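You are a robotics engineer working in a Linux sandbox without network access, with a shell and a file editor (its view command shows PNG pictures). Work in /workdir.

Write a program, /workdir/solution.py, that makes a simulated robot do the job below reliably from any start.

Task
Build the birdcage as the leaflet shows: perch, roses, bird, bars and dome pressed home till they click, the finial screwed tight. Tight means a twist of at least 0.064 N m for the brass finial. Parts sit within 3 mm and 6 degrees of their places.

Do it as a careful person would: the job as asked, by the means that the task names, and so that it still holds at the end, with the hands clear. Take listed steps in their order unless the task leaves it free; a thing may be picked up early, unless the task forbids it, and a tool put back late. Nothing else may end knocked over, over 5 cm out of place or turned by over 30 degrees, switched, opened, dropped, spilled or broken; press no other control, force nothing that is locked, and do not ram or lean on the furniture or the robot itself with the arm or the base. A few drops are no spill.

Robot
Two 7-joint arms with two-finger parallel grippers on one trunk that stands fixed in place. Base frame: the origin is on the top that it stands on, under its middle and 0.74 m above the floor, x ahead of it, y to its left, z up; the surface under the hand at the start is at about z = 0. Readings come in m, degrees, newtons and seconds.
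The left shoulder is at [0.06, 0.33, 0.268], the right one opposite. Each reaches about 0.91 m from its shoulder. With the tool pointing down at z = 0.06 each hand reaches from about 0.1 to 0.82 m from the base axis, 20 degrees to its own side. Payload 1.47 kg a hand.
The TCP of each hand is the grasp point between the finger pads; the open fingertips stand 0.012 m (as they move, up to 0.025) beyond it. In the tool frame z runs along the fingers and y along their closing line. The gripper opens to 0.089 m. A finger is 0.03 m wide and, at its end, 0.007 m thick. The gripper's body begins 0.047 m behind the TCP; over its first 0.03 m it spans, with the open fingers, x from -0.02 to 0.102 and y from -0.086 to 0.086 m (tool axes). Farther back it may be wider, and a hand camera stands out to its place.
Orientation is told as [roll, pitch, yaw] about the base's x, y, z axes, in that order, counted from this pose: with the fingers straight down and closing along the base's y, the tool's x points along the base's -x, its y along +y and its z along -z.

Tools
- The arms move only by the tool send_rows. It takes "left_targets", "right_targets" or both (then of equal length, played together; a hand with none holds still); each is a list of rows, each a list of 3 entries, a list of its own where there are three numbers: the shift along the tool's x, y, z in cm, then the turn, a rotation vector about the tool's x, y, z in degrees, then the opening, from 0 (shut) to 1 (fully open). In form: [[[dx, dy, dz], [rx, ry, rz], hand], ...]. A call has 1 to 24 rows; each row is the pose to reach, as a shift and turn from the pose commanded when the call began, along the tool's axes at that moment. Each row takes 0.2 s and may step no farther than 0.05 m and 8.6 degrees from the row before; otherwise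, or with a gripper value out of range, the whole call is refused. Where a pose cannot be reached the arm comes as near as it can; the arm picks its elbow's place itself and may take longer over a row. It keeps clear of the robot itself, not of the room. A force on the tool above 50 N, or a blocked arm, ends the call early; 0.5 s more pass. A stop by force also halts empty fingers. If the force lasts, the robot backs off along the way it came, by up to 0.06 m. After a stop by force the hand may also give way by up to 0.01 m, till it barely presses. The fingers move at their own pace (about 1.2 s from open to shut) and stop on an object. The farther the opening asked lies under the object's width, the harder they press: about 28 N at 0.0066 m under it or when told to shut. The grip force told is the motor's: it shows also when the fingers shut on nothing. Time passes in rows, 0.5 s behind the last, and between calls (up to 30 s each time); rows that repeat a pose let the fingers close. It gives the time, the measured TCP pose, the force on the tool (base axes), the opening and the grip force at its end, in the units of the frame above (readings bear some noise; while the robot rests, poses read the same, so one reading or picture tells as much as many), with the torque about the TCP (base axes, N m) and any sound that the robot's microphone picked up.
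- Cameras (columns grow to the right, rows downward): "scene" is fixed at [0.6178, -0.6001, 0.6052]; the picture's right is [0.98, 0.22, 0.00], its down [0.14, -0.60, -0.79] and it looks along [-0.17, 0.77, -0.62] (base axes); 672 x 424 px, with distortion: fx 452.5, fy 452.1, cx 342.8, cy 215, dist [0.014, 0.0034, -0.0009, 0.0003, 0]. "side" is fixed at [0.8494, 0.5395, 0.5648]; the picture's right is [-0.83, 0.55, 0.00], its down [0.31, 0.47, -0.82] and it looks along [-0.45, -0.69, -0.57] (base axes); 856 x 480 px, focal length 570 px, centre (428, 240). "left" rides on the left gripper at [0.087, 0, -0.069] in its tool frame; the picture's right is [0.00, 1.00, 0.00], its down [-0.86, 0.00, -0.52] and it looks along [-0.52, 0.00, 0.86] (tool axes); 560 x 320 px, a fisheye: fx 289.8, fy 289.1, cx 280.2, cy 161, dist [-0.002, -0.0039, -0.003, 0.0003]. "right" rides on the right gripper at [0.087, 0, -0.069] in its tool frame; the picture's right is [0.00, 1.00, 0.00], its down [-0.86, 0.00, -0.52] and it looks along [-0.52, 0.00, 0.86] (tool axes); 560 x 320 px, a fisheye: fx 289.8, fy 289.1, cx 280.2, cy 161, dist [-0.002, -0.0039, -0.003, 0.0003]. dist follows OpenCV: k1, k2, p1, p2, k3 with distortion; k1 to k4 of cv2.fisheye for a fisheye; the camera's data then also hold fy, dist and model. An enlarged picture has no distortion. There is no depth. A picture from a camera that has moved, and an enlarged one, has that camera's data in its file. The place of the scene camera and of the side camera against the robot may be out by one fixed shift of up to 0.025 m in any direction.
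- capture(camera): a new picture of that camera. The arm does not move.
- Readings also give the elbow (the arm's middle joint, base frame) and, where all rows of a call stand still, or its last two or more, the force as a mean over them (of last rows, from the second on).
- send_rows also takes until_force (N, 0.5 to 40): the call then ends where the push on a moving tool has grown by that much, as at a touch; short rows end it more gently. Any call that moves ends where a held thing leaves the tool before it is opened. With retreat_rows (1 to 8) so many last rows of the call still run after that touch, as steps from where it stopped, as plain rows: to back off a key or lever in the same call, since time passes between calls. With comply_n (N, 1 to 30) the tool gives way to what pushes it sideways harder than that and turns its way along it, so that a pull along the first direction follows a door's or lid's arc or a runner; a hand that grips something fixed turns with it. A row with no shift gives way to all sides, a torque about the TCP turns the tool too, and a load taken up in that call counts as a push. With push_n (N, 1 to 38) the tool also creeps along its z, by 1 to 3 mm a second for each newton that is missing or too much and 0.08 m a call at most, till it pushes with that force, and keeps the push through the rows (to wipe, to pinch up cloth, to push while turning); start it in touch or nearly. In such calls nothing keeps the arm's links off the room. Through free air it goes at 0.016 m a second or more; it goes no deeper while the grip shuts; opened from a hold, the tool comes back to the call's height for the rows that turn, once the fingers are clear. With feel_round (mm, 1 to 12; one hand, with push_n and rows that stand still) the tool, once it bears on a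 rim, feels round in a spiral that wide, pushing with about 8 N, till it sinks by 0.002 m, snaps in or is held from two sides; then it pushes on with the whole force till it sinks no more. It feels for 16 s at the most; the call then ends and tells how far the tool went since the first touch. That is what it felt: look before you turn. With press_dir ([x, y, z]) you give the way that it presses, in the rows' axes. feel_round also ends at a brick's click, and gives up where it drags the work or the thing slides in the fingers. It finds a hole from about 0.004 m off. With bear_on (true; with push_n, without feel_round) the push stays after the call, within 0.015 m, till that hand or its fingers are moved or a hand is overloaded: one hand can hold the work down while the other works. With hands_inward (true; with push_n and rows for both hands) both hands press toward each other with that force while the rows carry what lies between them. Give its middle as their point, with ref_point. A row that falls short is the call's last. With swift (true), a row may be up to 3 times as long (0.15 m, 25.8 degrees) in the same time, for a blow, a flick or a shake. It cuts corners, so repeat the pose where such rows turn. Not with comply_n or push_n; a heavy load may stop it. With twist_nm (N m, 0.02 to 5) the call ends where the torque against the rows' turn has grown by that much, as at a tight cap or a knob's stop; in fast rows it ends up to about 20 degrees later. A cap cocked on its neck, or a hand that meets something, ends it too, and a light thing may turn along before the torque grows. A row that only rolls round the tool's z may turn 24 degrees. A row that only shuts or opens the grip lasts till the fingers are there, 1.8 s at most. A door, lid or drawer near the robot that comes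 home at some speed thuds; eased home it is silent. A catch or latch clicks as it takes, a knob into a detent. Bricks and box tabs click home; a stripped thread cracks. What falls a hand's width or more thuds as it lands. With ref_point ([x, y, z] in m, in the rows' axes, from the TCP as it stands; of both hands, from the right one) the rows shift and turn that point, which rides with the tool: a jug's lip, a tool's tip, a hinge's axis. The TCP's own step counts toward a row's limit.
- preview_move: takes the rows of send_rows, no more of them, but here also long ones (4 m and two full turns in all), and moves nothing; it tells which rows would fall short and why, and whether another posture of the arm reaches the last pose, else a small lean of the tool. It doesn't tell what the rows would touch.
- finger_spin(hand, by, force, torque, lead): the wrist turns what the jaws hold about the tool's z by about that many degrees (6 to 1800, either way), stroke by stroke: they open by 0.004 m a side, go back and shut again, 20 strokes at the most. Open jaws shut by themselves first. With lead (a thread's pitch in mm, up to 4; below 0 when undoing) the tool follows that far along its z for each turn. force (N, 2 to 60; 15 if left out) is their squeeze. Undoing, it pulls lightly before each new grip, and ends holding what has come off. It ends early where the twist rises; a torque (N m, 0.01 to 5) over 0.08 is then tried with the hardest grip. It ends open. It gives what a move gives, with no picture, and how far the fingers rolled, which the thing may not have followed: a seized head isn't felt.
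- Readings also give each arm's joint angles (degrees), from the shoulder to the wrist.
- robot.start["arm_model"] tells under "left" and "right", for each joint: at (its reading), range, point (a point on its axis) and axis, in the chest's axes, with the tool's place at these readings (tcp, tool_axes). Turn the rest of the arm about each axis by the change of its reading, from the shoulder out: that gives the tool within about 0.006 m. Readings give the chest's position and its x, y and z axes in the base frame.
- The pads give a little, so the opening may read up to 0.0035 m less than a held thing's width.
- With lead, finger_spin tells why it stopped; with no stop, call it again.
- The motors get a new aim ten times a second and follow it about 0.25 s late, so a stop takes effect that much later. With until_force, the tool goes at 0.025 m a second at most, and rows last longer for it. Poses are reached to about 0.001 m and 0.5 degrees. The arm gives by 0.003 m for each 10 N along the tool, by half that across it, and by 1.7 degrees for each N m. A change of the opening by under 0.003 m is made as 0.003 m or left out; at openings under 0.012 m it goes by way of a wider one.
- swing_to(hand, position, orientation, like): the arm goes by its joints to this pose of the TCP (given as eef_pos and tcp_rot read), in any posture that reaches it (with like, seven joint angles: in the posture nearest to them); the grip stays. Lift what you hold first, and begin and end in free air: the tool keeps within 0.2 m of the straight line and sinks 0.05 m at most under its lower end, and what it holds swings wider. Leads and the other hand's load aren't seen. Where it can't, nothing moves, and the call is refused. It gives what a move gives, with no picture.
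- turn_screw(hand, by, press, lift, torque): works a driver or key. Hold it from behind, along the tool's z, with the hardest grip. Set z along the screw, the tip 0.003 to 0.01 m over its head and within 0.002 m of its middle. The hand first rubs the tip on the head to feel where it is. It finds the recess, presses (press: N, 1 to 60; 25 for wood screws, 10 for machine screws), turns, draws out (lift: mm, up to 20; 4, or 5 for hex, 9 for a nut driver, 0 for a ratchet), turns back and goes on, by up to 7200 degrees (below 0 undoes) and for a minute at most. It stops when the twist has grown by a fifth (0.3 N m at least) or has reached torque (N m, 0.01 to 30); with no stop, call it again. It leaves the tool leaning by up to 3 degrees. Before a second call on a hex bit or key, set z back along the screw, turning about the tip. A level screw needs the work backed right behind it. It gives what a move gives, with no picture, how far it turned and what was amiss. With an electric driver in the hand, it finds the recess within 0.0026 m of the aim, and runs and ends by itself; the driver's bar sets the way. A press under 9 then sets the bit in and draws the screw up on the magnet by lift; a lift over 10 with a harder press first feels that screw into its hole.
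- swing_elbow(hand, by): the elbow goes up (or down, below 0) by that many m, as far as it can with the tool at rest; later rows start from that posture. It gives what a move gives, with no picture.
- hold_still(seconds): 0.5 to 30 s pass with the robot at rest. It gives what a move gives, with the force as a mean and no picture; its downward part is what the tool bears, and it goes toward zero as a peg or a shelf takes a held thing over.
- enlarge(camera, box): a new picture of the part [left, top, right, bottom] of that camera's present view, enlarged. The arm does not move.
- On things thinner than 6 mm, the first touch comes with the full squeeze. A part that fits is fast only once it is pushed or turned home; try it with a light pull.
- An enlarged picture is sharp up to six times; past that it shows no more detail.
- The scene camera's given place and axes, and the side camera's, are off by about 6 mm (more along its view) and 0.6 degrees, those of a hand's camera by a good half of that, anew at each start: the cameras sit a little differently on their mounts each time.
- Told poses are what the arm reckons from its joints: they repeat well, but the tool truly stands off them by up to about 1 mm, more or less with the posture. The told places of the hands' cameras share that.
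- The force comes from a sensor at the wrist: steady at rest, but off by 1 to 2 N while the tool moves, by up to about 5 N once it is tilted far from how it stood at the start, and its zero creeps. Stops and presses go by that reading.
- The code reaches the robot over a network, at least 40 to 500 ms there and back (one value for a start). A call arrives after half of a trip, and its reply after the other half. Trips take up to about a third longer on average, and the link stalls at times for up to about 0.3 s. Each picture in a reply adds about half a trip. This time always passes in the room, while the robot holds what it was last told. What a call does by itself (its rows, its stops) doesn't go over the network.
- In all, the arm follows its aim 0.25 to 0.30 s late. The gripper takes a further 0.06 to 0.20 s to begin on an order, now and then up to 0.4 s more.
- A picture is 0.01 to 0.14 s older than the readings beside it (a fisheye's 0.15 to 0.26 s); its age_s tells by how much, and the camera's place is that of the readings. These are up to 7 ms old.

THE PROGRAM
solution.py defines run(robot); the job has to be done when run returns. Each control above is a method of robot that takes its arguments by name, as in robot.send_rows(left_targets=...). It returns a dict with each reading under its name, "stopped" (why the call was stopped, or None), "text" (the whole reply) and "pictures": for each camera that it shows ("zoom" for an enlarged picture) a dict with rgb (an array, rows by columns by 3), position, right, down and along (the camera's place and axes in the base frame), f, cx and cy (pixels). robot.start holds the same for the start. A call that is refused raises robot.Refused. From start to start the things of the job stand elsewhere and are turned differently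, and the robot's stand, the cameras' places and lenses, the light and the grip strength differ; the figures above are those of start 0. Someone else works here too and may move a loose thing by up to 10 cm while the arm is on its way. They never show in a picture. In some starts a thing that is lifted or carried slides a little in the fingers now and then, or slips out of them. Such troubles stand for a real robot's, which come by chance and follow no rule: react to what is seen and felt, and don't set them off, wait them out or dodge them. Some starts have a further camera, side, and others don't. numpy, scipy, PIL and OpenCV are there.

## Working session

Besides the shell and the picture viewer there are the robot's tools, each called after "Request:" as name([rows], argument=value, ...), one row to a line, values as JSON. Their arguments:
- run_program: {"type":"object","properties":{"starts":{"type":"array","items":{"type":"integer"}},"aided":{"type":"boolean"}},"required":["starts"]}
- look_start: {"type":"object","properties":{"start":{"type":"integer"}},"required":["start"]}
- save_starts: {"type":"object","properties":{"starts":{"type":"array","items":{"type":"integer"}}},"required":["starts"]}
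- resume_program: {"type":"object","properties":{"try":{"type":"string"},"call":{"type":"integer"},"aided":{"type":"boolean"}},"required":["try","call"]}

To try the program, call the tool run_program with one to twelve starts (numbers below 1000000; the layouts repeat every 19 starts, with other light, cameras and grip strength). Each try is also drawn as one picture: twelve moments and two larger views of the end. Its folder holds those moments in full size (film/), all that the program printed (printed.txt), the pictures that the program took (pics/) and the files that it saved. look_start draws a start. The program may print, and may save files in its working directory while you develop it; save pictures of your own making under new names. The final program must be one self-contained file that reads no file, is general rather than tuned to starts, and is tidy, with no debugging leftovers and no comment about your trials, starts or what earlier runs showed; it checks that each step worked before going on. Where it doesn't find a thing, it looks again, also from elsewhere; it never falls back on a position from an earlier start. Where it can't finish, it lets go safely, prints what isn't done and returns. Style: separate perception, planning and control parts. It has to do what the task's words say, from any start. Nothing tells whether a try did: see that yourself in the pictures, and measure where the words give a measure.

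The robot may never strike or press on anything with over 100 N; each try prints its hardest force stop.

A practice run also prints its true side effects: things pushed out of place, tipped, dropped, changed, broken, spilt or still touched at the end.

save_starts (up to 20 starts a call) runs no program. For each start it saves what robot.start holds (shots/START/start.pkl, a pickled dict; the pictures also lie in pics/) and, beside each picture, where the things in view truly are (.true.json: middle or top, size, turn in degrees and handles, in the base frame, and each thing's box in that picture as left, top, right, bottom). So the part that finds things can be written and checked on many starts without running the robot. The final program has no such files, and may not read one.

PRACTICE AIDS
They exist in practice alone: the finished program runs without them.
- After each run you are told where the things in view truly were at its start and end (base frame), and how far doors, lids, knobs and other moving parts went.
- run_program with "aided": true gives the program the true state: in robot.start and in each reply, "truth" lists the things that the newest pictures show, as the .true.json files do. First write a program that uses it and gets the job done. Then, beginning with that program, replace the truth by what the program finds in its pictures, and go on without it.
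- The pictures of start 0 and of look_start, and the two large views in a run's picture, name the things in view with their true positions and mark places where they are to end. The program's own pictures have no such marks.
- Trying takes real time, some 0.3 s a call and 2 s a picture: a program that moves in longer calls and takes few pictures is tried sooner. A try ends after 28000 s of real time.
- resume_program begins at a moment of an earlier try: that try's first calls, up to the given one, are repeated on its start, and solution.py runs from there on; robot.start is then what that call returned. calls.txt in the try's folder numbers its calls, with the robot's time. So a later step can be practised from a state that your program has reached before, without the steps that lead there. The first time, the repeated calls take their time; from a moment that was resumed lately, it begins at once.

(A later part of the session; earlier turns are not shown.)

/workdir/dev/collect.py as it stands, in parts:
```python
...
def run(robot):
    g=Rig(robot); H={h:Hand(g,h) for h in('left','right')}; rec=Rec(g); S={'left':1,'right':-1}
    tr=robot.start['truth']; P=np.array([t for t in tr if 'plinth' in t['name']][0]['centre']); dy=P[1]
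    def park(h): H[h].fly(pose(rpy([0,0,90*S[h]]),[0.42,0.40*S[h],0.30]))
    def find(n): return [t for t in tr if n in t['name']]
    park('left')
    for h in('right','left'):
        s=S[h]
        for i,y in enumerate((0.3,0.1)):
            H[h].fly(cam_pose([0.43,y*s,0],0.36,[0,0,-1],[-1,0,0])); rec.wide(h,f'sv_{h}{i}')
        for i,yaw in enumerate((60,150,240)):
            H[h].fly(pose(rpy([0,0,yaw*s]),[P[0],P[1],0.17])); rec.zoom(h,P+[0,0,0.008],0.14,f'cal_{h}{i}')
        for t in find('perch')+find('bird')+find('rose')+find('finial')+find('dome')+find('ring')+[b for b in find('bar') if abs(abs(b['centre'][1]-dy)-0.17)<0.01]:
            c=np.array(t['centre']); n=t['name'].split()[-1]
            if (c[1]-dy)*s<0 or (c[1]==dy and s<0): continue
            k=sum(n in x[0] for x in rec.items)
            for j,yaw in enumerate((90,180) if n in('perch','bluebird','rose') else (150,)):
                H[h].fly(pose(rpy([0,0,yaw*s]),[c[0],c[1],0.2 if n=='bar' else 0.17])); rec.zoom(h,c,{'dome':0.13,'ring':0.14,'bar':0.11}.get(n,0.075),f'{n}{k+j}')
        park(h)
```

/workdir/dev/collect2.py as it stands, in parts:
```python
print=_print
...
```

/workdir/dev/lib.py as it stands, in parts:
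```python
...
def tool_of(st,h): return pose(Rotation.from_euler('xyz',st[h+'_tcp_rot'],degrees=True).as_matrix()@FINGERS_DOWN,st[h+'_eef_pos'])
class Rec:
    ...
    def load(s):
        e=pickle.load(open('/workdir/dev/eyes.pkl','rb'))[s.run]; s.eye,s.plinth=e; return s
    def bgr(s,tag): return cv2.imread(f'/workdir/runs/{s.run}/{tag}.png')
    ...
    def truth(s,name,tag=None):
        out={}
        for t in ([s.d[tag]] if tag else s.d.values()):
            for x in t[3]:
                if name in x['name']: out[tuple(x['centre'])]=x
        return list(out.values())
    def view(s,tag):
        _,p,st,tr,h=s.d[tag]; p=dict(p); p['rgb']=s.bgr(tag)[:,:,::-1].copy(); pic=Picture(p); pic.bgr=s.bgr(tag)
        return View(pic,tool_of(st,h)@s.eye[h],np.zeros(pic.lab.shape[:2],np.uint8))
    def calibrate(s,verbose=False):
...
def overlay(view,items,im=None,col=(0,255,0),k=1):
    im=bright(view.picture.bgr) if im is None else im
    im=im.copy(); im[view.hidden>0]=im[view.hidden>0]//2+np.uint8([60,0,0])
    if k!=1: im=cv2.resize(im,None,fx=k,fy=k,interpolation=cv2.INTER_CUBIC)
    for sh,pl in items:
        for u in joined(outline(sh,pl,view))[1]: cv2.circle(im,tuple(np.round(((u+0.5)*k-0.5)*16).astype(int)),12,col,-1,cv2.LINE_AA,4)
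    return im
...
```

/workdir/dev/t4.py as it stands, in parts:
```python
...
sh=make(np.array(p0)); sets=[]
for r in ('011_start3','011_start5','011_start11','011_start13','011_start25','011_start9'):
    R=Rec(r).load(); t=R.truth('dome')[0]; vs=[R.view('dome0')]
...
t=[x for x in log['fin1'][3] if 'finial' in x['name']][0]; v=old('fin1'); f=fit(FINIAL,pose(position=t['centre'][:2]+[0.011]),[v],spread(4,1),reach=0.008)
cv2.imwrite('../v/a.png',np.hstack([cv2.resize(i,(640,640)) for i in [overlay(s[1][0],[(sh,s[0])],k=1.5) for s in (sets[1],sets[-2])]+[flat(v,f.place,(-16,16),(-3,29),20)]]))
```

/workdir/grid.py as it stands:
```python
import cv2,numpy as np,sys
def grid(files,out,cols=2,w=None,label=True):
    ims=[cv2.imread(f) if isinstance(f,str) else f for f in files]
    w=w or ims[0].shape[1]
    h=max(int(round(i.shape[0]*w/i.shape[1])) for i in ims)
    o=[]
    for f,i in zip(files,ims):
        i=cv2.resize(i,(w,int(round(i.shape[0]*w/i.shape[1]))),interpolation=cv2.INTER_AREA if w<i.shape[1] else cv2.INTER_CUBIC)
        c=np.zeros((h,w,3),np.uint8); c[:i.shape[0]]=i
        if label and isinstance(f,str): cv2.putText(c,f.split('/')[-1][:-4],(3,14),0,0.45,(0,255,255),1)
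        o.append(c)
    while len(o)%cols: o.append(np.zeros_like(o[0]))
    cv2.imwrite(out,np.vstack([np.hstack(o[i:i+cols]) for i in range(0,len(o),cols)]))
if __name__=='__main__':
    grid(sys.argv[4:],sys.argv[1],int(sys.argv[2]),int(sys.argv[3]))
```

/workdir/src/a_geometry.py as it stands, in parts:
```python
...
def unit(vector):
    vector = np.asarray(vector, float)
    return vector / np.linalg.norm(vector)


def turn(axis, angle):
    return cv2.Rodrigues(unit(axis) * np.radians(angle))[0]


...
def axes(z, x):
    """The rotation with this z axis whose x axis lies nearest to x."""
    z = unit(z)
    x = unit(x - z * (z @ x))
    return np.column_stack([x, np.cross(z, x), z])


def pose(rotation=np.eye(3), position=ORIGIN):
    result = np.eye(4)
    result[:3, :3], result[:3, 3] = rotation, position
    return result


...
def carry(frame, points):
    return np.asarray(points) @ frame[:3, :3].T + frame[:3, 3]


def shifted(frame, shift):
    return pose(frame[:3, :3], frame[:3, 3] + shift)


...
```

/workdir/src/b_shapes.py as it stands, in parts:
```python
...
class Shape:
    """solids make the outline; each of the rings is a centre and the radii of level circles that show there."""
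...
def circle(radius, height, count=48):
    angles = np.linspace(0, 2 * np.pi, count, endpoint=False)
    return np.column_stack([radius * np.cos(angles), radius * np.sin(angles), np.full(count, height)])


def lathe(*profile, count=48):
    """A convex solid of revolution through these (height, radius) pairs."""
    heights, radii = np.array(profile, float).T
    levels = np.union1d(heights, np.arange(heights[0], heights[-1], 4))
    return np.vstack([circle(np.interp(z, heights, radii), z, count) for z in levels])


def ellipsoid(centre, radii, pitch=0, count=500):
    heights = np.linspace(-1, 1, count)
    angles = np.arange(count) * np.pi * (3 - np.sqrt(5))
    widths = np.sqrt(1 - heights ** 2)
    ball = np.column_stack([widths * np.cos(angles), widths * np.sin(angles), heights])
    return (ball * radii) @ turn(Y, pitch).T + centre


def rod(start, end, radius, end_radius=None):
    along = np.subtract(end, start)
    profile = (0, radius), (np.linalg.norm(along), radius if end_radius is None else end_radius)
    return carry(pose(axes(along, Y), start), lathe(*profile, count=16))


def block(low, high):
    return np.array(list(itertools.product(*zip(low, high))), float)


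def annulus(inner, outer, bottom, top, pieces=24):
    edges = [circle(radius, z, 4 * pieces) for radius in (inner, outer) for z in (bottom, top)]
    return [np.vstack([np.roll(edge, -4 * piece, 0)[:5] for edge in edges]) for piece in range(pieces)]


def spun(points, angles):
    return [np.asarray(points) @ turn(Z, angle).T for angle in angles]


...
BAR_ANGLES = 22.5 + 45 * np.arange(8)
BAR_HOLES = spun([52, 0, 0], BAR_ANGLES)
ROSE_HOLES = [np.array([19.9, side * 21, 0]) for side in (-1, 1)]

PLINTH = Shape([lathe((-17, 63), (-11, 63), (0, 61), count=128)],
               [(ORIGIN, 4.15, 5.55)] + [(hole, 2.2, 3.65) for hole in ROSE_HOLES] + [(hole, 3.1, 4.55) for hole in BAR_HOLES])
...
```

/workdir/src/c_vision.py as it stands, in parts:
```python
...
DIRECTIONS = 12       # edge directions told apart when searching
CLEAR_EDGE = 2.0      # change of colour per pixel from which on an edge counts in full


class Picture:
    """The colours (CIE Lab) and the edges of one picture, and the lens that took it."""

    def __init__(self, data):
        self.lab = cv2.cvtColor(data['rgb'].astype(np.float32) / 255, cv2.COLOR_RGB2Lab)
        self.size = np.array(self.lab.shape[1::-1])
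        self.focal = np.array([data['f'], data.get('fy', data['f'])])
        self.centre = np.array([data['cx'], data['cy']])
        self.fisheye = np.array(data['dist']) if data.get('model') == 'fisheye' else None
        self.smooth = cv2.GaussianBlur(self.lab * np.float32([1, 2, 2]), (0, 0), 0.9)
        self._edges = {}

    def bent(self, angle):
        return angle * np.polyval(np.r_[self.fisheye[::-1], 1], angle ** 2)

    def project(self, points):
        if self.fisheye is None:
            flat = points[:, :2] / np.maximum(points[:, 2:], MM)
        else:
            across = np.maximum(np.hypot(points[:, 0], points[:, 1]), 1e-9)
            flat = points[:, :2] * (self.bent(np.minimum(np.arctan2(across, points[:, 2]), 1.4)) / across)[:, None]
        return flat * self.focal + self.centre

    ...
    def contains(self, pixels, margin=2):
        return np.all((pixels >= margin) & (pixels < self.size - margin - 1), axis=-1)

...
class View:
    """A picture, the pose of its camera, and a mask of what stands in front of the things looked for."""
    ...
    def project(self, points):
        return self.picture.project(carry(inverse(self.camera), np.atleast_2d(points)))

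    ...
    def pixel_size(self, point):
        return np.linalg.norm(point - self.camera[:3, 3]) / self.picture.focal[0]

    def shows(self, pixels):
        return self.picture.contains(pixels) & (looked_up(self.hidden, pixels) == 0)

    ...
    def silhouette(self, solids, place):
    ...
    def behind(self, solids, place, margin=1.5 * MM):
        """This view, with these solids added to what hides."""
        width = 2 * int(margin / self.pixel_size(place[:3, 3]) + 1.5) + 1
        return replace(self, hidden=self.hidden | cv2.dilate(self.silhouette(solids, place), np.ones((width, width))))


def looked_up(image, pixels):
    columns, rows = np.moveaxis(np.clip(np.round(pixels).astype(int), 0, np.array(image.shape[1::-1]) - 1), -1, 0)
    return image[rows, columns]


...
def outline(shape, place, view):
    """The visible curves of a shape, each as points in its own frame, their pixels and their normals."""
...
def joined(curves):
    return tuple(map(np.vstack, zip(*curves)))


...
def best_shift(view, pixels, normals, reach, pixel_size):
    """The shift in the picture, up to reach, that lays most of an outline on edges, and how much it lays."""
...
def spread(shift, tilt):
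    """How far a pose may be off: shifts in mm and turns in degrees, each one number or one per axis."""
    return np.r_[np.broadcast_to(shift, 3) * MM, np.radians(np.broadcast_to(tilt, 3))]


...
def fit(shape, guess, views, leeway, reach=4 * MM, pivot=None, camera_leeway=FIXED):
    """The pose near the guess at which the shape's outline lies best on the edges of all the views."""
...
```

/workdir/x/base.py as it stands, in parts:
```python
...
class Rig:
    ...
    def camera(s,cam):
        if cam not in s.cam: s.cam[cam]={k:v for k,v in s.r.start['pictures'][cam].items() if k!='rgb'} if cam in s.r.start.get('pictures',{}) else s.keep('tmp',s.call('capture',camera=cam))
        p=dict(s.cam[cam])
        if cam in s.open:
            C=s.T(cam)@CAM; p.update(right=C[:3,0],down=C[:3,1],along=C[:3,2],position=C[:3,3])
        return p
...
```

View /workdir/v/a.png

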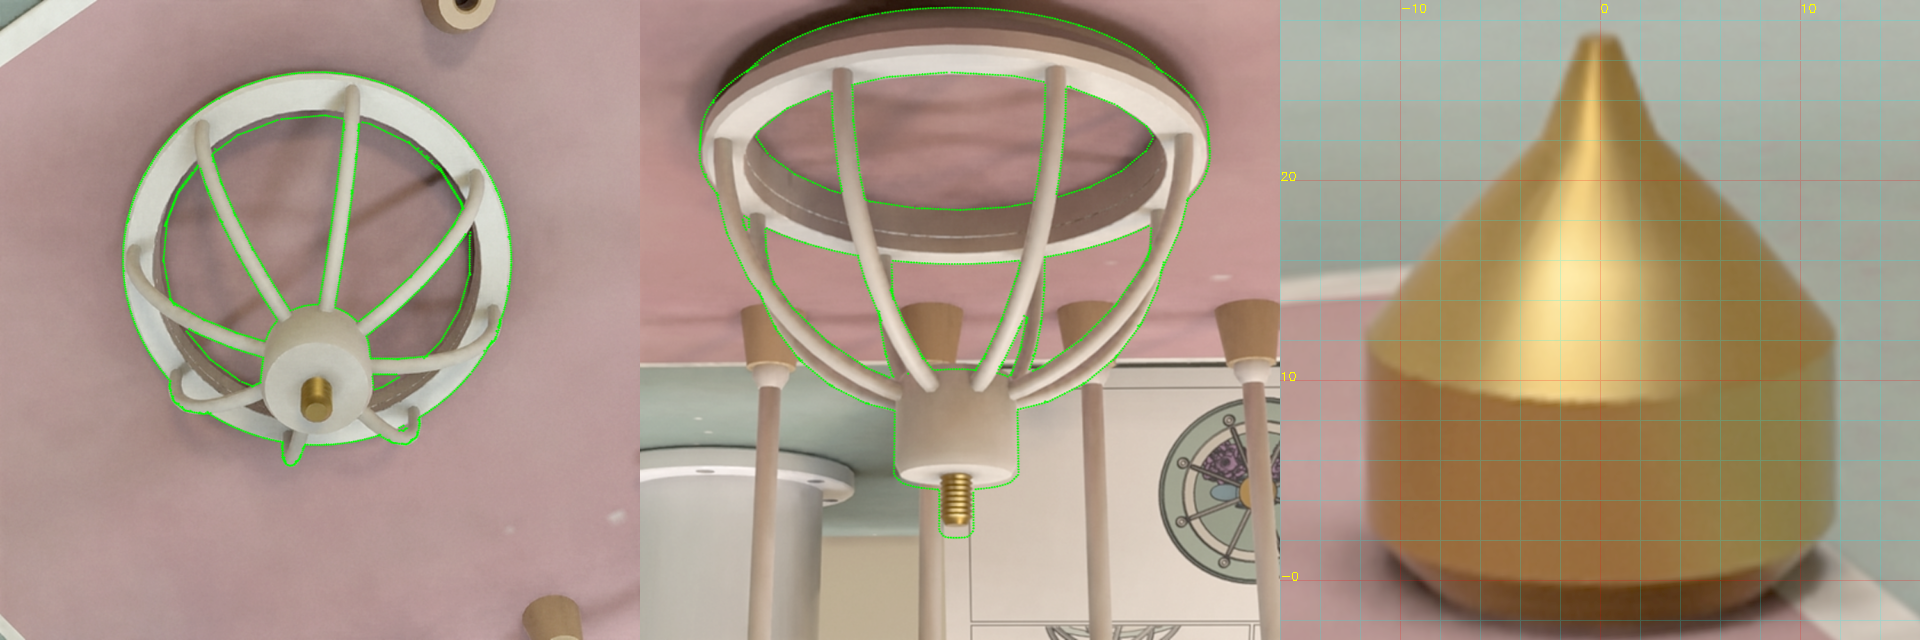

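```bash
cd /workdir; python3 - <<'E'
p='src/b_shapes.py'; s=open(p).read()
s=s[:s.index('PLINTH = Shape')]+'''PLINTH = Shape([lathe((-17, 63), (-4, 63), (0, 60.5), count=96)],
               [(ORIGIN, 4.15, 5.55)] + [(hole, 2.2, 3.65) for hole in ROSE_HOLES]
               + [(hole, 3.1, 4.55) for hole in BAR_HOLES])
PERCH = Shape([lathe((-10, 2.9), (-8.9, 3.95), (0, 3.95)), lathe((0, 9), (2.8, 9), (6.5, 5)),
               lathe((6.5, 5), (16.4, 6.75), (29.5, 5)), lathe((29.5, 5), (33.5, 7), (40, 7), (41, 6.1))])
ROSE = Shape([lathe((-9, 1.1), (-7.9, 1.9), (0, 1.9)), lathe((0, 4.8), (1, 5)),
              lathe((1.5, 13), (4, 15), (10, 13), (13, 7))])
BIRD = Shape([lathe((-9, 1.1), (-7.9, 1.9), (0, 1.9)), lathe((0, 5), (3, 5)),
              ellipsoid((0, 0, 12.2), (17.4, 10.8, 11)), ellipsoid((-12.3, 0, 24.2), (7.45, 7.45, 7.45)),
              rod((-18, 0, 24.2), (-24.7, 0, 24.2), 2, 0.2), ellipsoid((20, 0, 20), (11.9, 5.9, 2.2), -32)]
             + [ellipsoid((3.4, side * 8.3, 14.5), (11.5, 3, 5.2), -14) for side in (-1, 1)])
BAR = Shape([lathe((-10, 2), (-9, 2.95), (0, 2.95)), lathe((0, 5), (3.7, 5), (6.5, 3.2)), lathe((6.5, 3), (88, 3)),
             lathe((88, 3), (93, 6), (99.3, 6), (100, 5.3)), lathe((100, 2.95), (107, 2.95), (110, 1.5))])
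RING = Shape(annulus(43, 61, 0, 9), [((0, 0, 9), 43.3), ((0, 0, 9), 60.5)]
             + [(hole + (0, 0, 9), 3.4) for hole in BAR_HOLES])
RIB = [(45 * np.cos(angle), 0, 3.3 + 45 * np.sin(angle)) for angle in np.radians(np.linspace(0, 78, 7))]
DOME = Shape(annulus(40, 42.8, -7, 0) + annulus(40, 48, 0, 3.2)
             + [piece for ends in zip(RIB, RIB[1:]) for piece in spun(rod(*ends, 1.6), BAR_ANGLES)]
             + [lathe((45, 11), (61, 11), (62, 10)), lathe((62, 3), (70, 3), (71, 2.2))],
             [((0, 0, 3.2), 40), ((0, 0, 62), 10), ((0, 0, 71), 2.2)])
FINIAL = Shape([lathe((0, 9.3), (3, 12), (12, 12), (22, 3)), lathe((22, 3), (27, 1))])
STAND = Shape([lathe((-14, 9), (0, 6.5))], [(ORIGIN, 6.5)])
'''
open(p,'w').write(s)
E
cd dev; cat > t6.py <<'E'
from lib import *
import matplotlib; matplotlib.use('Agg')
E
python3 t6.py 2>&1 | tail -1
cat > t6.py <<'E'
from lib import *
def chroma(bgr):
    l=np.log(cv2.GaussianBlur(bgr.astype(np.float32),(0,0),0.7)+4); return np.dstack([l[...,2]-l[...,1],l[...,0]-l[...,1],l[...,1]])
W=800; im=np.full((W,W,3),255,np.uint8)
cols={'board':(200,150,255),'table':(100,200,100),'rose':(200,0,200),'bird':(255,100,0),'perch':(0,140,255),'finial':(0,0,160),'stand':(0,200,200),'plinth':(0,90,0),'dome':(120,120,120),'floor':(0,0,0)}
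for r in ('011_start1','011_start3','011_start5','011_start11','011_start13','011_start25','011_start9'):
    R=Rec(r).load()
    for h in('left','right'):
        ref=None
        for i in (1,0):
            v=R.view(f'sv_{h}{i}'); C=chroma(v.picture.bgr)
            def at(P):
                u=v.project(np.array(P)); ok=v.picture.contains(u)&~((u[:,1]>195)&(abs(abs(u[:,0]-280)-150)<70)); return looked_up(C,u[ok])
            g=np.random.rand(300,3)
            b=at(g*[0.24,0.6,0]+[0.31,-0.3,0.011])
            if ref is None: ref=np.median(b,0); print(r,h,ref.round(2))
            d={'board':b[np.linalg.norm(b[:,:2]-ref[:2],axis=1)<0.15][:60],'table':at(g[:40]*[0.3,0.1,0]+[0.3,0.35 if h=='left' else -0.45,0]),'floor':at(g[:10]*[0.1,0.4,0]+[0.64,-0.2,0])}
            for k,rad in(('rose',0.008),('bird',0.005),('perch',0.003),('finial',0.007),('plinth',0.04)):
                d[k]=np.vstack([at(np.array(t['centre'])+(g[:25]-0.5)*[2*rad,2*rad,0]) for t in R.truth(k)]+[np.zeros((0,3))])
            d['stand']=np.vstack([at([[0.525+0.005*np.cos(a),y+0.005*np.sin(a),0.02] for a in range(6)]) for y in(-0.085,-0.015,0.054,0.116)]+[at([[0.352,s*y,0.018]]) for y in(.125,.17,.215,.26) for s in(1,-1)])
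            for k,a in d.items():
                for x,y,_ in a-ref: cv2.circle(im,(int(400+x*400),int(250-y*400)),1,cols[k],-1)
for t in np.arange(-1.2,1,0.2):
    cv2.line(im,(int(400+t*400),0),(int(400+t*400),W),(220,220,220)); cv2.line(im,(0,int(250-t*400)),(W,int(250-t*400)),(220,220,220)); cv2.putText(im,f'{t:.1f}',(int(400+t*400),12),0,0.4,(0,0,0)); cv2.putText(im,f'{t:.1f}',(0,int(250-t*400)),0,0.4,(0,0,0))
for i,(k,c) in enumerate(cols.items()): cv2.putText(im,k,(700,40+i*18),0,0.5,c,2)
cv2.imwrite('../v/a.png',im)
E
python3 t6.py
```

```text
ModuleNotFoundError: No module named 'matplotlib'
011_start1 left [ 0.3  -0.04  5.01]
011_start1 right [ 0.31 -0.04  4.99]
011_start3 left [ 0.29 -0.04  4.8 ]
011_start3 right [ 0.3  -0.02  4.71]
011_start5 left [ 0.21 -0.01  5.01]
011_start5 right [ 0.22 -0.    5.05]
011_start11 left [0.25 0.01 4.99]
011_start11 right [ 0.32 -0.01  4.92]
011_start13 left [ 0.27 -0.03  4.93]
011_start13 right [ 0.28 -0.03  5.05]
011_start25 left [ 0.26 -0.04  5.03]
011_start25 right [ 0.25 -0.04  5.05]
011_start9 left [ 0.34 -0.01  4.71]
011_start9 right [ 0.38 -0.08  4.84]
```

View /workdir/v/a.png

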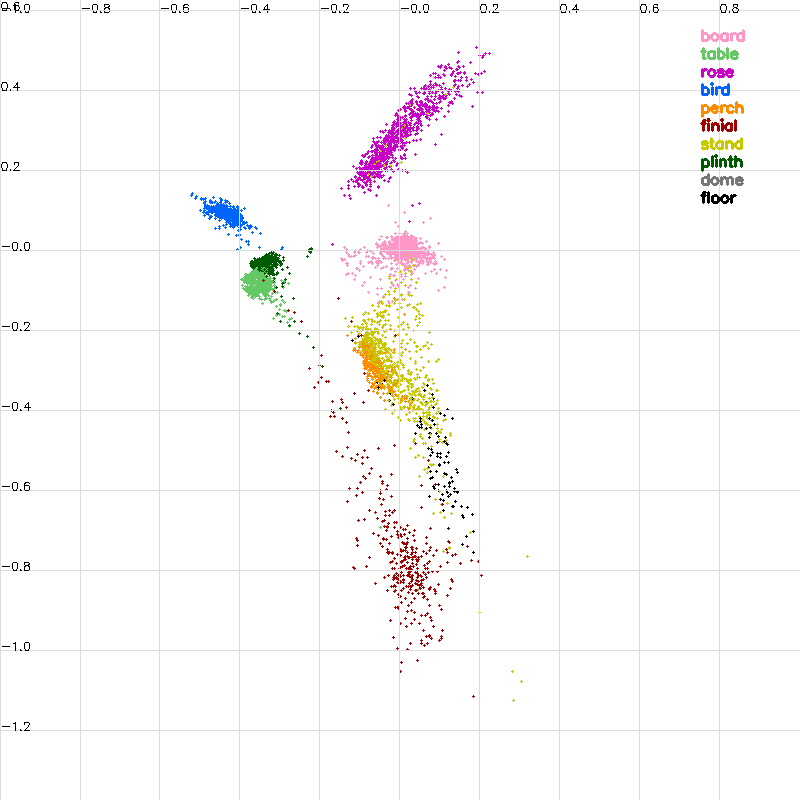

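```bash
cd /workdir/dev; cat > t6.py <<'E'
from lib import *
def chroma(bgr):
    l=np.log(cv2.GaussianBlur(bgr.astype(np.float32),(0,0),0.8)+4); return np.dstack([l[...,2]-l[...,1],l[...,0]-l[...,1],l[...,1]])
P={'pink':[(0,0)],'mint':[(-.35,-.08),(-.33,-.03)],'white':[(-.19,-.06),(-.13,-.09)],'blue':[(-.44,.09)],'mauve':[(-.07,.22),(.1,.35)],'wood':[(-.07,-.28),(.04,-.38)],'brass':[(0,-.8)]}
cols=np.uint8([(200,150,255),(100,200,100),(255,255,255),(255,100,0),(200,0,200),(0,140,255),(0,255,255),(0,0,0)])
pp=np.array([p for v in P.values() for p in v]); ids=np.array([i for i,v in enumerate(P.values()) for p in v])
ims=[]
for r,tag in (('011_start3','sv_right1'),('011_start9','sv_right1'),('011_start9','sv_left0'),('011_start11','sv_right1'),('011_start5','sv_left0'),('011_start25','sv_left1'),('011_start1','sv_right1'),('011_start13','sv_left1'),('011_start9','bar1')):
    R=Rec(r).load(); C=chroma(R.bgr(tag)); m=(abs(C[...,0]-0.3)<0.15)&(abs(C[...,1])<0.13); ref=np.median(C[m],0); C-=ref
    lab=ids[np.argmin(np.linalg.norm(C[:,:,None,:2]-pp,axis=3),2)]
    dark=(cv2.morphologyEx(C[...,2],cv2.MORPH_BLACKHAT,np.ones((11,11)))>0.45)
    lab[dark]=7
    ims.append(cols[lab][:320])
cv2.imwrite('../v/a.png',np.vstack([np.hstack(ims[i:i+3]) for i in(0,3,6)]))
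E
python3 t6.py
```

```text
(no output)
```

View /workdir/v/a.png

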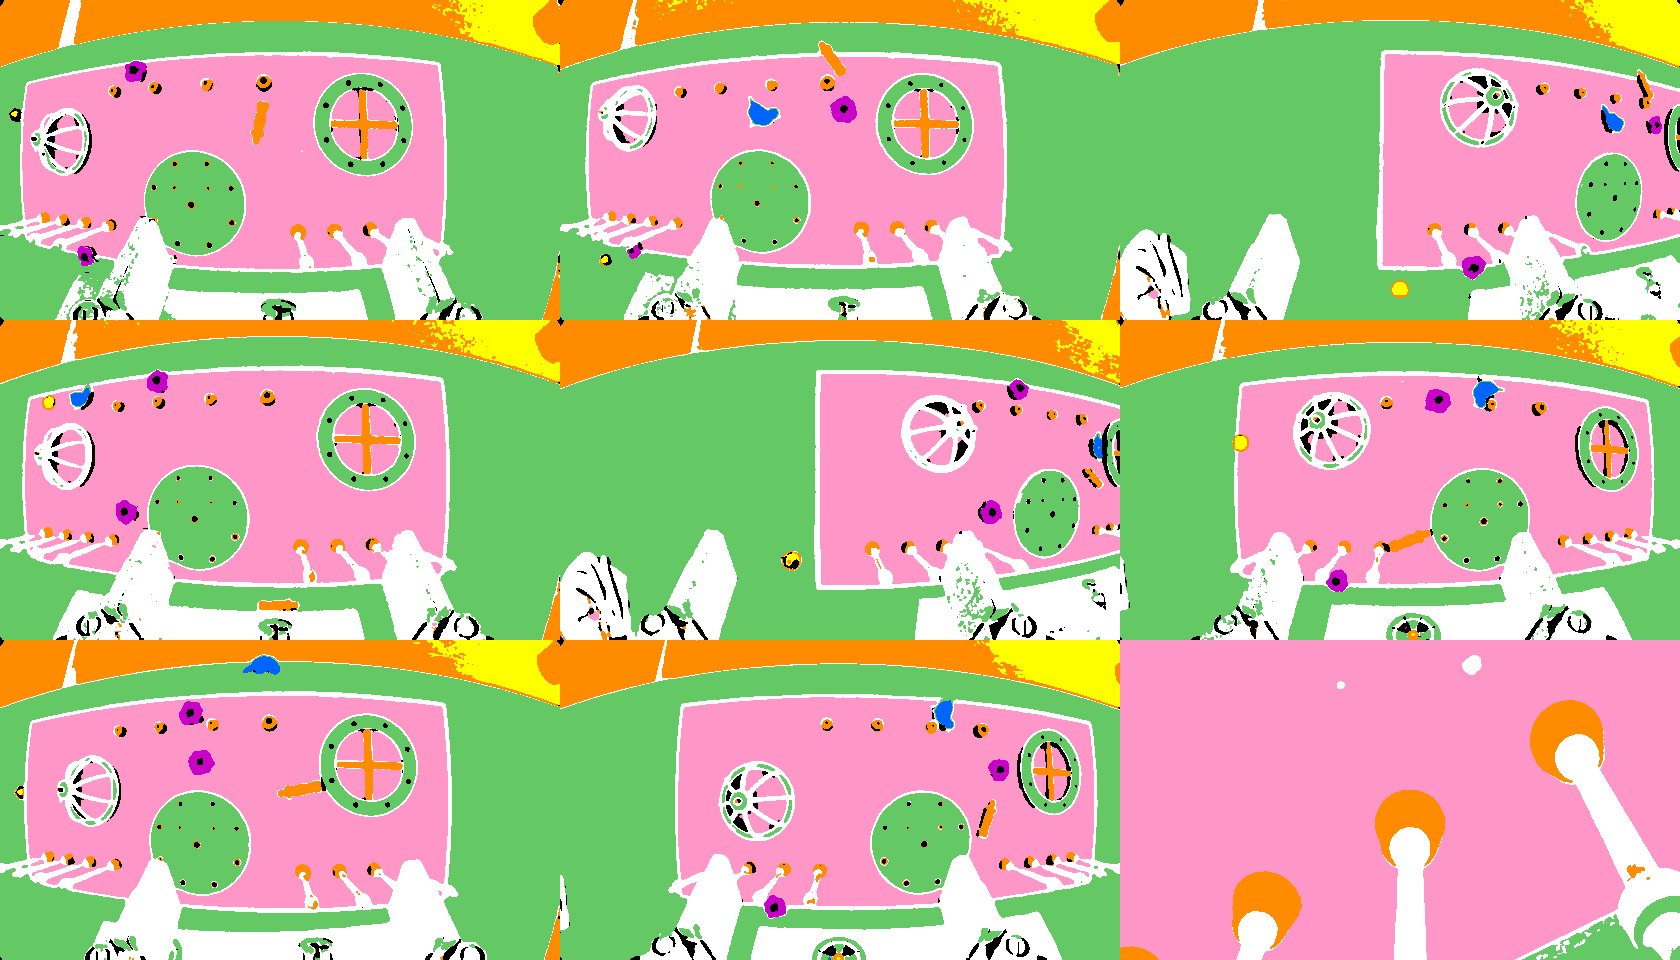

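```bash
cd /workdir; cat >> src/b_shapes.py <<'E'


@dataclass(frozen=True, eq=False)
class Kind:
    name: str
    shape: Shape
    colour: str
    count: int
    period: int          # the turn about its z axis after which it looks the same; 0 for a round thing
    rests: tuple         # the ways it may rest: (what is up in its own frame, mm above the surface)
    peg: float = 0.0     # how far it reaches into its seat

    def alike(self, place, step=15):
        """All the poses that can't be told from this one."""
        return [place @ pose(turn(Z, angle)) for angle in range(0, 360, self.period or step)]


plinth = Kind('plinth', PLINTH, 'mint', 1, 360, ((Z, 0),))
ring = Kind('ring', RING, 'mint', 1, 45, ((Z, 8), (Z, 0)), 10 * MM)
dome = Kind('dome', DOME, 'white', 1, 45, ((Z, 0),), 7 * MM)
bird = Kind('bird', BIRD, 'blue', 1, 360,
            ((Z, 5), *(((-0.07, side * 0.94, tilt), 0) for side in (-1, 1) for tilt in (-0.35, 0.35))), 9 * MM)
rose = Kind('rose', ROSE, 'mauve', 2, 0, ((Z, 0), (Z, 5), ((0.65, 0, 0.76), 0), (-Z, 0)), 9 * MM)
finial = Kind('finial', FINIAL, 'brass', 1, 0, ((Z, 0), (X, 0), ((0.79, 0, -0.61), 0)), 9 * MM)
perch = Kind('perch', PERCH, 'wood', 1, 0, (((1, 0, -0.055), 0),), 10 * MM)
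bar = Kind('bar', BAR, 'white', 8, 0, ((X, 0),), 10 * MM)
stand = Kind('stand', STAND, 'wood', 24, 0, ((Z, 0),))

BOARD_HEIGHT = 11 * MM
LEAFLET_HEIGHT, LEAFLET_SLOPE = 0.27, 1.45
FULL_OPENING = 0.0888


@dataclass(eq=False)
class Thing:
    kind: Kind
    place: np.ndarray
    score: float = 0.0

    @property
    def middle(self):
        return carry(self.place, self.kind.shape.middle)

    @property
    def cloud(self):
        return carry(self.place, self.kind.shape.cloud)


def fingertips(opening):
    """How far the fingertips stand beyond the tool's centre point; the fingers swing on 55 mm links."""
    return np.sqrt(0.055 ** 2 - (opening / 2 - 0.0089) ** 2) - 0.03


def gripper_boxes(opening):
    """The lowest and highest corners of boxes, in the tool's frame, that together hold the gripper."""
    tip, pad = fingertips(opening) / MM, opening / 2 / MM
    knuckle, knuckle_height = (np.interp(opening, (0, 0.03, FULL_OPENING), at) for at in ((55, 69, 89), (-25, -34, -54)))
    side = [((-16, pad, tip - 42), (16, pad + 6.5, tip)), ((-10, pad, tip - 50), (10, pad + 13.5, tip - 9)),
            ((-16, pad, -80), (16, pad + 30, tip - 42)), ((-17, pad, -95), (17, knuckle, knuckle_height))]
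    other_side = [((low[0], -high[1], low[2]), (high[0], -low[1], high[2])) for low, high in side]
    body = [((-24, -54, -80), (32, 54, -45)), ((-41, -54, -190), (41, 54, -80)), ((-59, -19, -123), (-30, 19, -79)),
            ((30, -16, -130), (80, 16, -85)), ((74, -16, -105), (112, 16, -64))]
    return np.array(side + other_side + body) * MM
E
python3 - <<'E'
p='/workdir/src/c_vision.py'; s=open(p).read()
s=s.replace('''CLEAR_EDGE = 2.0      # change of colour per pixel from which on an edge counts in full

''','''CLEAR_EDGE = 2.0      # change of colour per pixel from which on an edge counts in full
COLOURS = (           # log(red / green) and log(blue / green), less those of the pink board
    ('pink', 0, 0), ('mint', -0.35, -0.08), ('mint', -0.33, -0.03), ('white', -0.22, -0.05), ('white', -0.13, -0.09),
    ('blue', -0.44, 0.09), ('mauve', -0.07, 0.22), ('mauve', 0.1, 0.35), ('wood', -0.07, -0.28),
    ('wood', 0.04, -0.38), ('brass', 0, -0.8))


def hues(rgb):
    logs = np.log(cv2.GaussianBlur(rgb.astype(np.float32), (0, 0), 0.8) + 4)
    return logs[..., ::2] - logs[..., 1:2]


def board_hue(rgb):
    """The hue that a camera gives to the pink board, which stands for its colour cast."""
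    seen = hues(rgb).reshape(-1, 2)
    pinkish = np.all(np.abs(seen - (0.3, -0.02)) < (0.17, 0.14), axis=1)
    return np.median(seen[pinkish], axis=0) if pinkish.sum() > 500 else np.array([0.29, -0.03])

''')
s=s.replace('''    """The colours (CIE Lab) and the edges of one picture, and the lens that took it."""

    def __init__(self, data):
        self.lab = cv2.cvtColor(data['rgb'].astype(np.float32) / 255, cv2.COLOR_RGB2Lab)
        self.size = np.array(self.lab.shape[1::-1])
''','''    """The colours and the edges of one picture, and the lens that took it."""

    def __init__(self, data, cast):
        lab = cv2.cvtColor(data['rgb'].astype(np.float32) / 255, cv2.COLOR_RGB2Lab)
        self.size = np.array(lab.shape[1::-1])
''').replace('''cv2.GaussianBlur(self.lab * np.float32([1, 2, 2]), (0, 0), 0.9)
        self._edges = {}
''','''cv2.GaussianBlur(lab * np.float32([1, 2, 2]), (0, 0), 0.9)
        red, blue = np.moveaxis(hues(data['rgb']) - np.float32(cast), 2, 0)
        self._colours = np.argmin([(red - colour[1]) ** 2 + (blue - colour[2]) ** 2 for colour in COLOURS], axis=0)
        self._edges = {}

    def coloured(self, name):
        return np.array([colour[0] == name for colour in COLOURS])[self._colours]
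''')
open(p,'w').write(s)
p='/workdir/dev/lib.py'; s=open(p).read()
s=s.replace("pic=Picture(p); pic.bgr=s.bgr(tag)\n        return View(pic,tool_of(st,h)@s.eye[h],np.zeros(pic.lab.shape[:2],np.uint8))","pic=Picture(p,board_hue(s.bgr(f'sv_{h}1' if f'sv_{h}1' in s.d else f'cal_{h}1')[:,:,::-1])); pic.bgr=s.bgr(tag)\n        v=View(pic,tool_of(st,h)@s.eye[h],np.zeros(pic.bgr.shape[:2],np.uint8))\n        return v.behind([block(*b) for b in gripper_boxes(st[h+'_grip_width'])[:8]],tool_of(st,h))")
open(p,'w').write(s)
E
cat > src/d_finding.py <<'E'


# ======================================================================================================
# Perception, part 2: finding the things on the table
# ======================================================================================================

CELL = 2 * MM
TABLE = np.array([[0.18, -0.62], [0.66, 0.62]])      # the corners of the area that is searched


def area_round(point, radius):
    return np.array([point[:2] - radius, point[:2] + radius])


def ground_map(views, colour, area, height):
    """For each cell of a level area, the share of the views that show this colour there; steep views count most."""
    xs, ys = (np.arange(low, high, CELL) for low, high in area.T)
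    points = np.stack(np.meshgrid(xs, ys, [height], indexing='ij'), axis=-1).reshape(-1, 3)
    coloured, seen = 0, 1e-9
    for view in views:
        pixels, rays = view.project(points), view.camera[:3, 3] - points
        weight = view.shows(pixels) * (rays[:, 2] / np.linalg.norm(rays, axis=1)) ** 8
        coloured, seen = coloured + weight * looked_up(view.picture.coloured(colour), pixels), seen + weight
    return (coloured / seen).reshape(len(xs), len(ys)).astype(np.float32)


def largest_patch(share, area, closing, opening):
    """The places of the cells in the largest patch of a ground map, with gaps closed and thin parts left out."""
    mask = (share > 0.5).astype(np.uint8)
    for operation, size in ((cv2.MORPH_CLOSE, closing), (cv2.MORPH_OPEN, opening)):
        mask = cv2.morphologyEx(mask, operation, np.ones((size, size)))
    count, labels, sizes, _ = cv2.connectedComponentsWithStats(mask)
    return area[0] + CELL * np.argwhere(labels == (1 + np.argmax(sizes[1:, cv2.CC_STAT_AREA]) if count > 1 else -1))


def attitudes(kind):
    """The poses in which the kind may rest on a surface at height 0, with its middle over the origin."""
    for up, lift in kind.rests:
        level = axes(up, X + Z / 100).T
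        for angle in np.arange(0, (kind.period or 1) if abs(up[2]) == 1 else 360, 7.5):
            rotation = turn(Z, angle) @ level
            middle, lowest = rotation @ kind.shape.middle, (kind.shape.cloud @ rotation[2]).min()
            yield pose(rotation, (-middle[0], -middle[1], lift * MM - lowest))


def footprint(shape, place):
    """A filter for ground maps that gives 1 where the shape's plan is filled and all round it is empty."""
    half = int(shape.radius / CELL) + 5
    plan = np.zeros((2 * half + 1, 2 * half + 1), np.uint8)
    for solid in shape.solids:
        hull = cv2.convexHull((carry(place, solid)[:, 1::-1] / CELL + half).astype(np.float32))
        cv2.fillConvexPoly(plan, np.round(hull * 16).astype(np.int32), 1, shift=4)
    margin = cv2.dilate(plan, np.ones((7, 7))) - cv2.dilate(plan, np.ones((3, 3)))
    return (plan / plan.sum() - 0.6 * margin / margin.sum()).astype(np.float32)


def colour_share(kind, place, views):
    """How much of what the views show of the kind's silhouette has the kind's colour."""
    masks = [view.silhouette(kind.shape.solids, place) > view.hidden for view in views]
    return (sum(view.picture.coloured(kind.colour)[mask].sum() for view, mask in zip(views, masks))
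            / max(sum(mask.sum() for mask in masks), 1))


def edge_share(shape, place, view, reach):
    _, pixels, normals = joined(outline(shape, place, view))
    size = view.pixel_size(carry(place, shape.middle))
    return best_shift(view, pixels, normals, reach, size)[1] if len(pixels) >= 10 else 0.0


class Scene:
    """What is known of the table: the board, the leaflet, the loose things and what is built so far."""

    def __init__(self):
        self.board = None         # the corners of its outline
        self.leaflet = None       # the x of its foot, and its least and greatest y
        self.loose = []
        self.plinth = None
        self.built = []           # the fitted things, with their places told in the plinth's frame

    def cage(self):
        if self.plinth is None:
            return []
        return [self.plinth] + [Thing(thing.kind, self.plinth.place @ thing.place) for thing in self.built]

    def things(self, besides=None):
        return [thing for thing in self.cage() + self.loose if thing is not besides]

    def of_kind(self, kind):
        return [thing for thing in self.loose if thing.kind is kind]

    def surface(self, point):
        on_board = self.board is not None and cv2.pointPolygonTest(self.board, tuple(map(float, point[:2])), False) > 0
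        return BOARD_HEIGHT * on_board

    def screened(self, view, point, others):
        """The view, with those of the other things hidden that may stand between the camera and this point."""
        for thing in others:
            towards, own = point - view.camera[:3, 3], thing.middle - view.camera[:3, 3]
            if (np.linalg.norm(np.cross(own, unit(towards))) < thing.kind.shape.radius + 0.07
                    and thing.cloud[:, 2].max() > point[2] + 2 * MM):
                view = view.behind(thing.kind.shape.solids, thing.place, 0.5 * MM)
        return view

    def read_fixtures(self, views):
        pink = largest_patch(ground_map(views, 'pink', TABLE, BOARD_HEIGHT), TABLE, 11, 5)
        if len(pink):
            centre, size, angle = cv2.minAreaRect(pink.astype(np.float32))
            self.board = cv2.boxPoints((centre, np.add(size, 14 * MM), angle))
        white = largest_patch(ground_map(views, 'white', TABLE * (1, 0.7), 0), TABLE * (1, 0.7), 1, 13)
        if len(white):
            foot = np.percentile(white[:, 0], 99.5)
            self.leaflet = foot, *np.percentile(white[white[:, 0] > foot - 0.02, 1], (0, 100))

    def candidates(self, kind, views, area, most):
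        """Groups of poses: one group for each of the spots where the colours best suit the kind."""
        places = list(attitudes(kind))
        height = BOARD_HEIGHT + np.percentile(carry(places[0], kind.shape.cloud)[:, 2], 60)
        share = ground_map(views, kind.colour, area, height)
        suits = np.array([cv2.filter2D(share, -1, footprint(kind.shape, place), borderType=cv2.BORDER_CONSTANT)
                          for place in places], np.float16)
        best, apart = suits.max(0), int(0.9 * kind.shape.radius / CELL) + 2
        for _ in range(most):
            peak = np.array(np.unravel_index(np.argmax(best), best.shape))
            if best[tuple(peak)] < 0.45:
                return
            low, high = np.maximum(peak - 4, 0), peak + 5
            near = suits[:, low[0]:high[0], low[1]:high[1]]
            group = []
            for index in np.argsort(-near.max((1, 2)))[:48]:
                spot = area[0] + CELL * (low + np.unravel_index(np.argmax(near[index]), near.shape[1:]))
                group.append(shifted(places[index], (*spot, self.surface(spot))))
            yield group
            low = np.maximum(peak - apart, 0)
            best[low[0]:peak[0] + apart, low[1]:peak[1] + apart] = 0

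    def best_fit(self, kind, places, views, others):
        """The thing of this kind, fitted from the likeliest of these poses, that the views bear out best."""
        middle = carry(places[0], kind.shape.middle)
        views = [self.screened(view, middle, others) for view in views if view.picture.contains(view.project(middle))[0]]
        views.sort(key=lambda view: view.pixel_size(middle) * (1 if view.shows(view.project(middle))[0] else 3))
        if not views:
            return Thing(kind, places[0])
        if len(places) > 3:
            places = sorted(places, key=lambda place: -sum(edge_share(kind.shape, place, view, 8 * MM)
                                                           for view in views[:2]))
        leeway = spread((5, 5, 2), (1, 1, 6) if kind in (plinth, stand) else 6)
        fits = [fit(kind.shape, place, views[:3], leeway, 8 * MM) for place in places[:3]]
        best = max(fits, key=lambda result: result.score)
        best = max(best, fit(kind.shape, best.place, views[:3], leeway, 2 * MM), key=lambda result: result.score)
        return Thing(kind, best.place, best.score * colour_share(kind, best.place, views[:3]))

    def find(self, kind, views, area, wanted, others, guesses=()):
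        """Up to so many things of this kind that the views show in the area, besides the other things."""
        free = views
        for thing in others:
            if thing.kind is not stand and thing.kind.colour == kind.colour:
                free = [view.behind(thing.kind.shape.solids, thing.place) for view in free]
        groups = [[guess] for guess in guesses] + list(self.candidates(kind, free, area, min(wanted, 20) + 2))
        fitted = [self.best_fit(kind, group, views, others) for group in groups]
        found = []
        for thing in sorted(fitted, key=lambda thing: -thing.score):
            if thing.score > 0.25 and all(np.linalg.norm(thing.middle - other.middle) > 0.015 for other in found):
                found.append(thing)
        return found[:wanted]
E
cd dev; cat > t7.py <<'E'
from lib import *
ims=[]
for r in ('011_start1','011_start3','011_start5','011_start11','011_start13','011_start25','011_start9'):
    R=Rec(r).load(); vs=[R.view(f'sv_{h}{i}') for h in('left','right') for i in(0,1)]
    t0=time.time(); S=Scene(); S.read_fixtures(vs); print(r,S.board.round(3).tolist(),np.round(S.leaflet,3))
    found=[]
    for k in (plinth,ring,dome,stand,bird,rose,finial,perch,bar):
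        t1=time.time()
        gs=[pose(position=t.place[:3,3]) for t in found if t.kind is stand] if k in(perch,bar) else []
        f=S.find(k,vs,TABLE,k.count+1,[t for t in found if t.kind is not stand],gs); found+=f[:k.count]
        tr=R.truth(k.name if k is not ring else 'cage ring')
        print('  ',k.name,f'{time.time()-t1:.1f}s',' '.join(f"{t.score:.2f}"+('/%.0f'%(1000*min(np.linalg.norm(t.middle-x['centre']) for x in tr)) if tr else '') for t in f))
    ims.append(overlay(vs[1],[(t.kind.shape,t.place) for t in found],k=1.5))
cv2.imwrite('../v/a.png',np.vstack([np.hstack(ims[i:i+2]) for i in(0,2,4)]))
E
python3 t7.py
```

```text
011_start1 [[0.29100000858306885, -0.32899999618530273], [0.5709999799728394, -0.32899999618530273], [0.5709999799728394, 0.32899999618530273], [0.29100000858306885, 0.32899999618530273]] [ 0.264 -0.252 -0.17 ]
   plinth 2.3s 0.61/1
   ring 0.9s 0.67/1
   dome 1.7s 
   stand 0.8s 0.63 0.50 0.46 0.43 0.36 0.32
   bird 3.1s 
   rose 0.9s 0.65/1 0.61/4
   finial 2.2s 
   perch 1.7s 0.67/1
   bar 3.2s 0.60/172 0.58/2 0.58/228 0.58/94 0.58/76 0.58/228 0.57/91 0.56/77 0.54/77
011_start3 [[0.29100000858306885, -0.32899999618530273], [0.5709999799728394, -0.32899999618530273], [0.5709999799728394, 0.3310000002384186], [0.29100000858306885, 0.3310000002384186]] [ 0.258 -0.216 -0.124]
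   plinth 2.3s 0.75/1
   ring 0.9s 0.73/2
   dome 0.9s 
   stand 0.8s 0.69 0.58 0.57 0.46 0.42 0.42 0.34
   bird 3.1s 0.41/3
   rose 0.9s 0.66/3 0.54/5
   finial 2.1s 
   perch 1.7s 0.66/2
   bar 3.1s 0.63/1 0.57/1 0.56/93 0.55/229 0.54/228 0.52/229 0.51/93 0.50/1 0.49/229
011_start5 [[0.29100000858306885, 0.3310000002384186], [0.29100000858306885, -0.32899999618530273], [0.5709999799728394, -0.32899999618530273], [0.5709999799728394, 0.3310000002384186]] [ 0.264 -0.222 -0.14 ]
   plinth 2.2s 0.64/2
   ring 0.9s 
   dome 0.9s 
   stand 0.8s 0.65 0.51 0.41 0.39 0.34 0.32
   bird 2.9s 0.31/3
   rose 0.9s 0.69/3 0.61/5
   finial 2.1s 0.40/6
   perch 1.6s 0.58/1
   bar 3.1s 0.58/3 0.58/228 0.57/78 0.55/77 0.55/111 0.52/228 0.51/228 0.49/2 0.46/125
011_start11 [[0.29100000858306885, -0.32899999618530273], [0.5709999799728394, -0.32899999618530273], [0.5709999799728394, 0.3330000042915344], [0.29100000858306885, 0.3330000042915344]] [ 0.252 -0.07   0.08 ]
   plinth 2.4s 0.67/2
   ring 1.0s 0.66/3
   dome 1.8s 
   stand 0.8s 0.65 0.57
   bird 3.9s 0.52/2
   rose 0.9s 0.66/2 0.65/3
   finial 1.9s 
   perch 1.5s 0.55/1
   bar 2.9s 0.60/228 0.57/77 0.56/228 0.56/78 0.54/112 0.54/77 0.53/228 0.53/77 0.52/118
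011_start13 [[0.29100000858306885, 0.3310000002384186], [0.29100000858306885, -0.32899999618530273], [0.5709999799728394, -0.32899999618530273], [0.5709999799728394, 0.3310000002384186]] [ 0.258 -0.21  -0.124]
   plinth 2.3s 0.67/1
   ring 0.9s 0.67/1
   dome 0.9s 
   stand 0.8s 0.63 0.55 0.39
   bird 2.7s 
   rose 0.9s 0.71/4 0.50/5
   finial 2.1s 
   perch 1.5s 0.67/1
   bar 2.9s 0.62/228 0.62/228 0.59/227 0.56/113 0.53/77 0.52/77 0.52/1 0.48/229 0.44/229
011_start25 [[0.289000004529953, 0.3330000042915344], [0.289000004529953, -0.3310000002384186], [0.5690000057220459, -0.3310000002384186], [0.5690000057220459, 0.3330000042915344]] [ 0.258 -0.226 -0.142]
   plinth 2.2s 0.69/3
   ring 0.9s 0.59/0
   dome 1.7s 
   stand 0.8s 0.64 0.37 0.27
   bird 3.0s 0.44/1
   rose 0.9s 0.71/5 0.52/5
   finial 2.1s 
   perch 1.5s 0.74/3 0.25/495
   bar 3.0s 0.63/80 0.62/235 0.59/227 0.59/227 0.59/238 0.58/227 0.57/118 0.57/77 0.52/228
011_start9 [[0.29100000858306885, 0.3310000002384186], [0.29100000858306885, -0.3310000002384186], [0.5709999799728394, -0.3310000002384186], [0.5709999799728394, 0.3310000002384186]] [ 0.258 -0.082  0.072]
   plinth 2.3s 0.66/3
   ring 0.9s 0.58/1
   dome 0.9s 
   stand 0.8s 0.61 0.46
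   bird 3.0s 0.49/1
   rose 0.9s 0.55/3 0.32/4
   finial 2.2s 
   perch 1.4s 0.52/1
   bar 2.9s 0.54/77 0.53/228 0.52/227 0.50/94 0.47/179 0.47/78 0.43/108 0.43/255 0.43/228
```

```bash
cd /workdir/dev; cat > t8.py <<'E'
from lib import *
R=Rec('011_start13').load(); vs=[R.view(f'sv_{h}{i}') for h in('left','right') for i in(0,1)]
ims=[np.dstack([ground_map(vs,c,TABLE,z) for c in cs]) for cs,z in((('blue','white','wood'),0.02),(('white','mint','brass'),0.0))]
im=cv2.resize((np.vstack(ims)*255).astype(np.uint8),None,fx=2,fy=2,interpolation=0)
o=np.vstack([overlay(v,[]) for v in vs[:3]])
cv2.imwrite('../v/a.png',np.hstack([im,o]))
S=Scene(); S.read_fixtures(vs)
for k in (dome,bird,finial,stand):
    for g in S.candidates(k,vs,TABLE,3 if k is not stand else 14):
        t=S.best_fit(k,g,vs,[]); print(k.name,g[0][:3,3],t.middle,round(t.score,2),round(colour_share(k,t.place,vs),2))
    print(R.truth(k.name))
E
python3 t8.py
```

```text
dome [ 0.236 -0.112  0.007] [ 0.2227 -0.1187  0.0405] 0.18 0.89
[{'name': 'wire dome', 'centre': [0.43, 0.203, 0.05], 'size': [0.096, 0.096, 0.078], 'yaw': -62.0, 'tilt': 0, 'foot_top_z': [0.011, 0.089]}]
[{'name': 'china bluebird', 'centre': [0.547, -0.03, 0.021], 'size': [0.055, 0.022, 0.04], 'yaw': -13.0, 'tilt': 110, 'foot_top_z': [0.002, 0.041]}, {'name': 'birdcage leaflet', 'centre': [0.165, 0.0, 0.133], 'size': [0.42, 0.193, 0.265], 'yaw': 90.0, 'tilt': 0, 'foot_top_z': [0.0, 0.265]}]
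finial [ 0.6276 -0.6044  0.0168] [ 0.6241 -0.604   0.0088] 0.22 0.82
finial [ 0.6439 -0.6139  0.0168] [ 0.6414 -0.6036  0.0084] 0.1 1.0
finial [ 0.6459 -0.3401  0.0168] [ 0.6501 -0.344   0.012 ] 0.02 0.6
[{'name': 'brass finial', 'centre': [0.266, 0.291, 0.014], 'size': [0.024, 0.024, 0.027], 'yaw': -179.0, 'tilt': 0, 'foot_top_z': [0.0, 0.027]}]
stand [ 0.524 -0.086  0.025] [ 0.5257 -0.0827  0.018 ] 0.63 0.8
stand [0.65  0.61  0.014] [0.65  0.61  0.007] 0.01 1.0
stand [0.65  0.494 0.014] [0.6501 0.4934 0.007 ] 0.01 1.0
stand [0.62  0.61  0.014] [0.6195 0.6096 0.0069] 0.02 0.58
stand [0.65  0.522 0.014] [0.6497 0.5222 0.007 ] 0.04 0.79
stand [0.62  0.522 0.014] [0.6191 0.5218 0.0069] 0.05 0.45
stand [0.622 0.492 0.014] [0.6191 0.4913 0.0067] 0.04 0.54
stand [0.65  0.36  0.014] [0.6507 0.3591 0.0069] 0.04 1.0
stand [0.65  0.388 0.014] [0.65   0.3895 0.0072] 0.03 0.86
stand [ 0.396 -0.086  0.025] [ 0.3913 -0.084   0.0173] 0.25 0.57
stand [ 0.418 -0.094  0.025] [ 0.411  -0.0914  0.018 ] 0.2 0.69
stand [0.65  0.23  0.014] [0.6515 0.2308 0.0072] 0.05 1.0
stand [0.65  0.028 0.014] [0.6508 0.0277 0.0071] 0.03 1.0
stand [0.65  0.26  0.014] [0.6499 0.2606 0.0071] 0.03 0.91
[]
```

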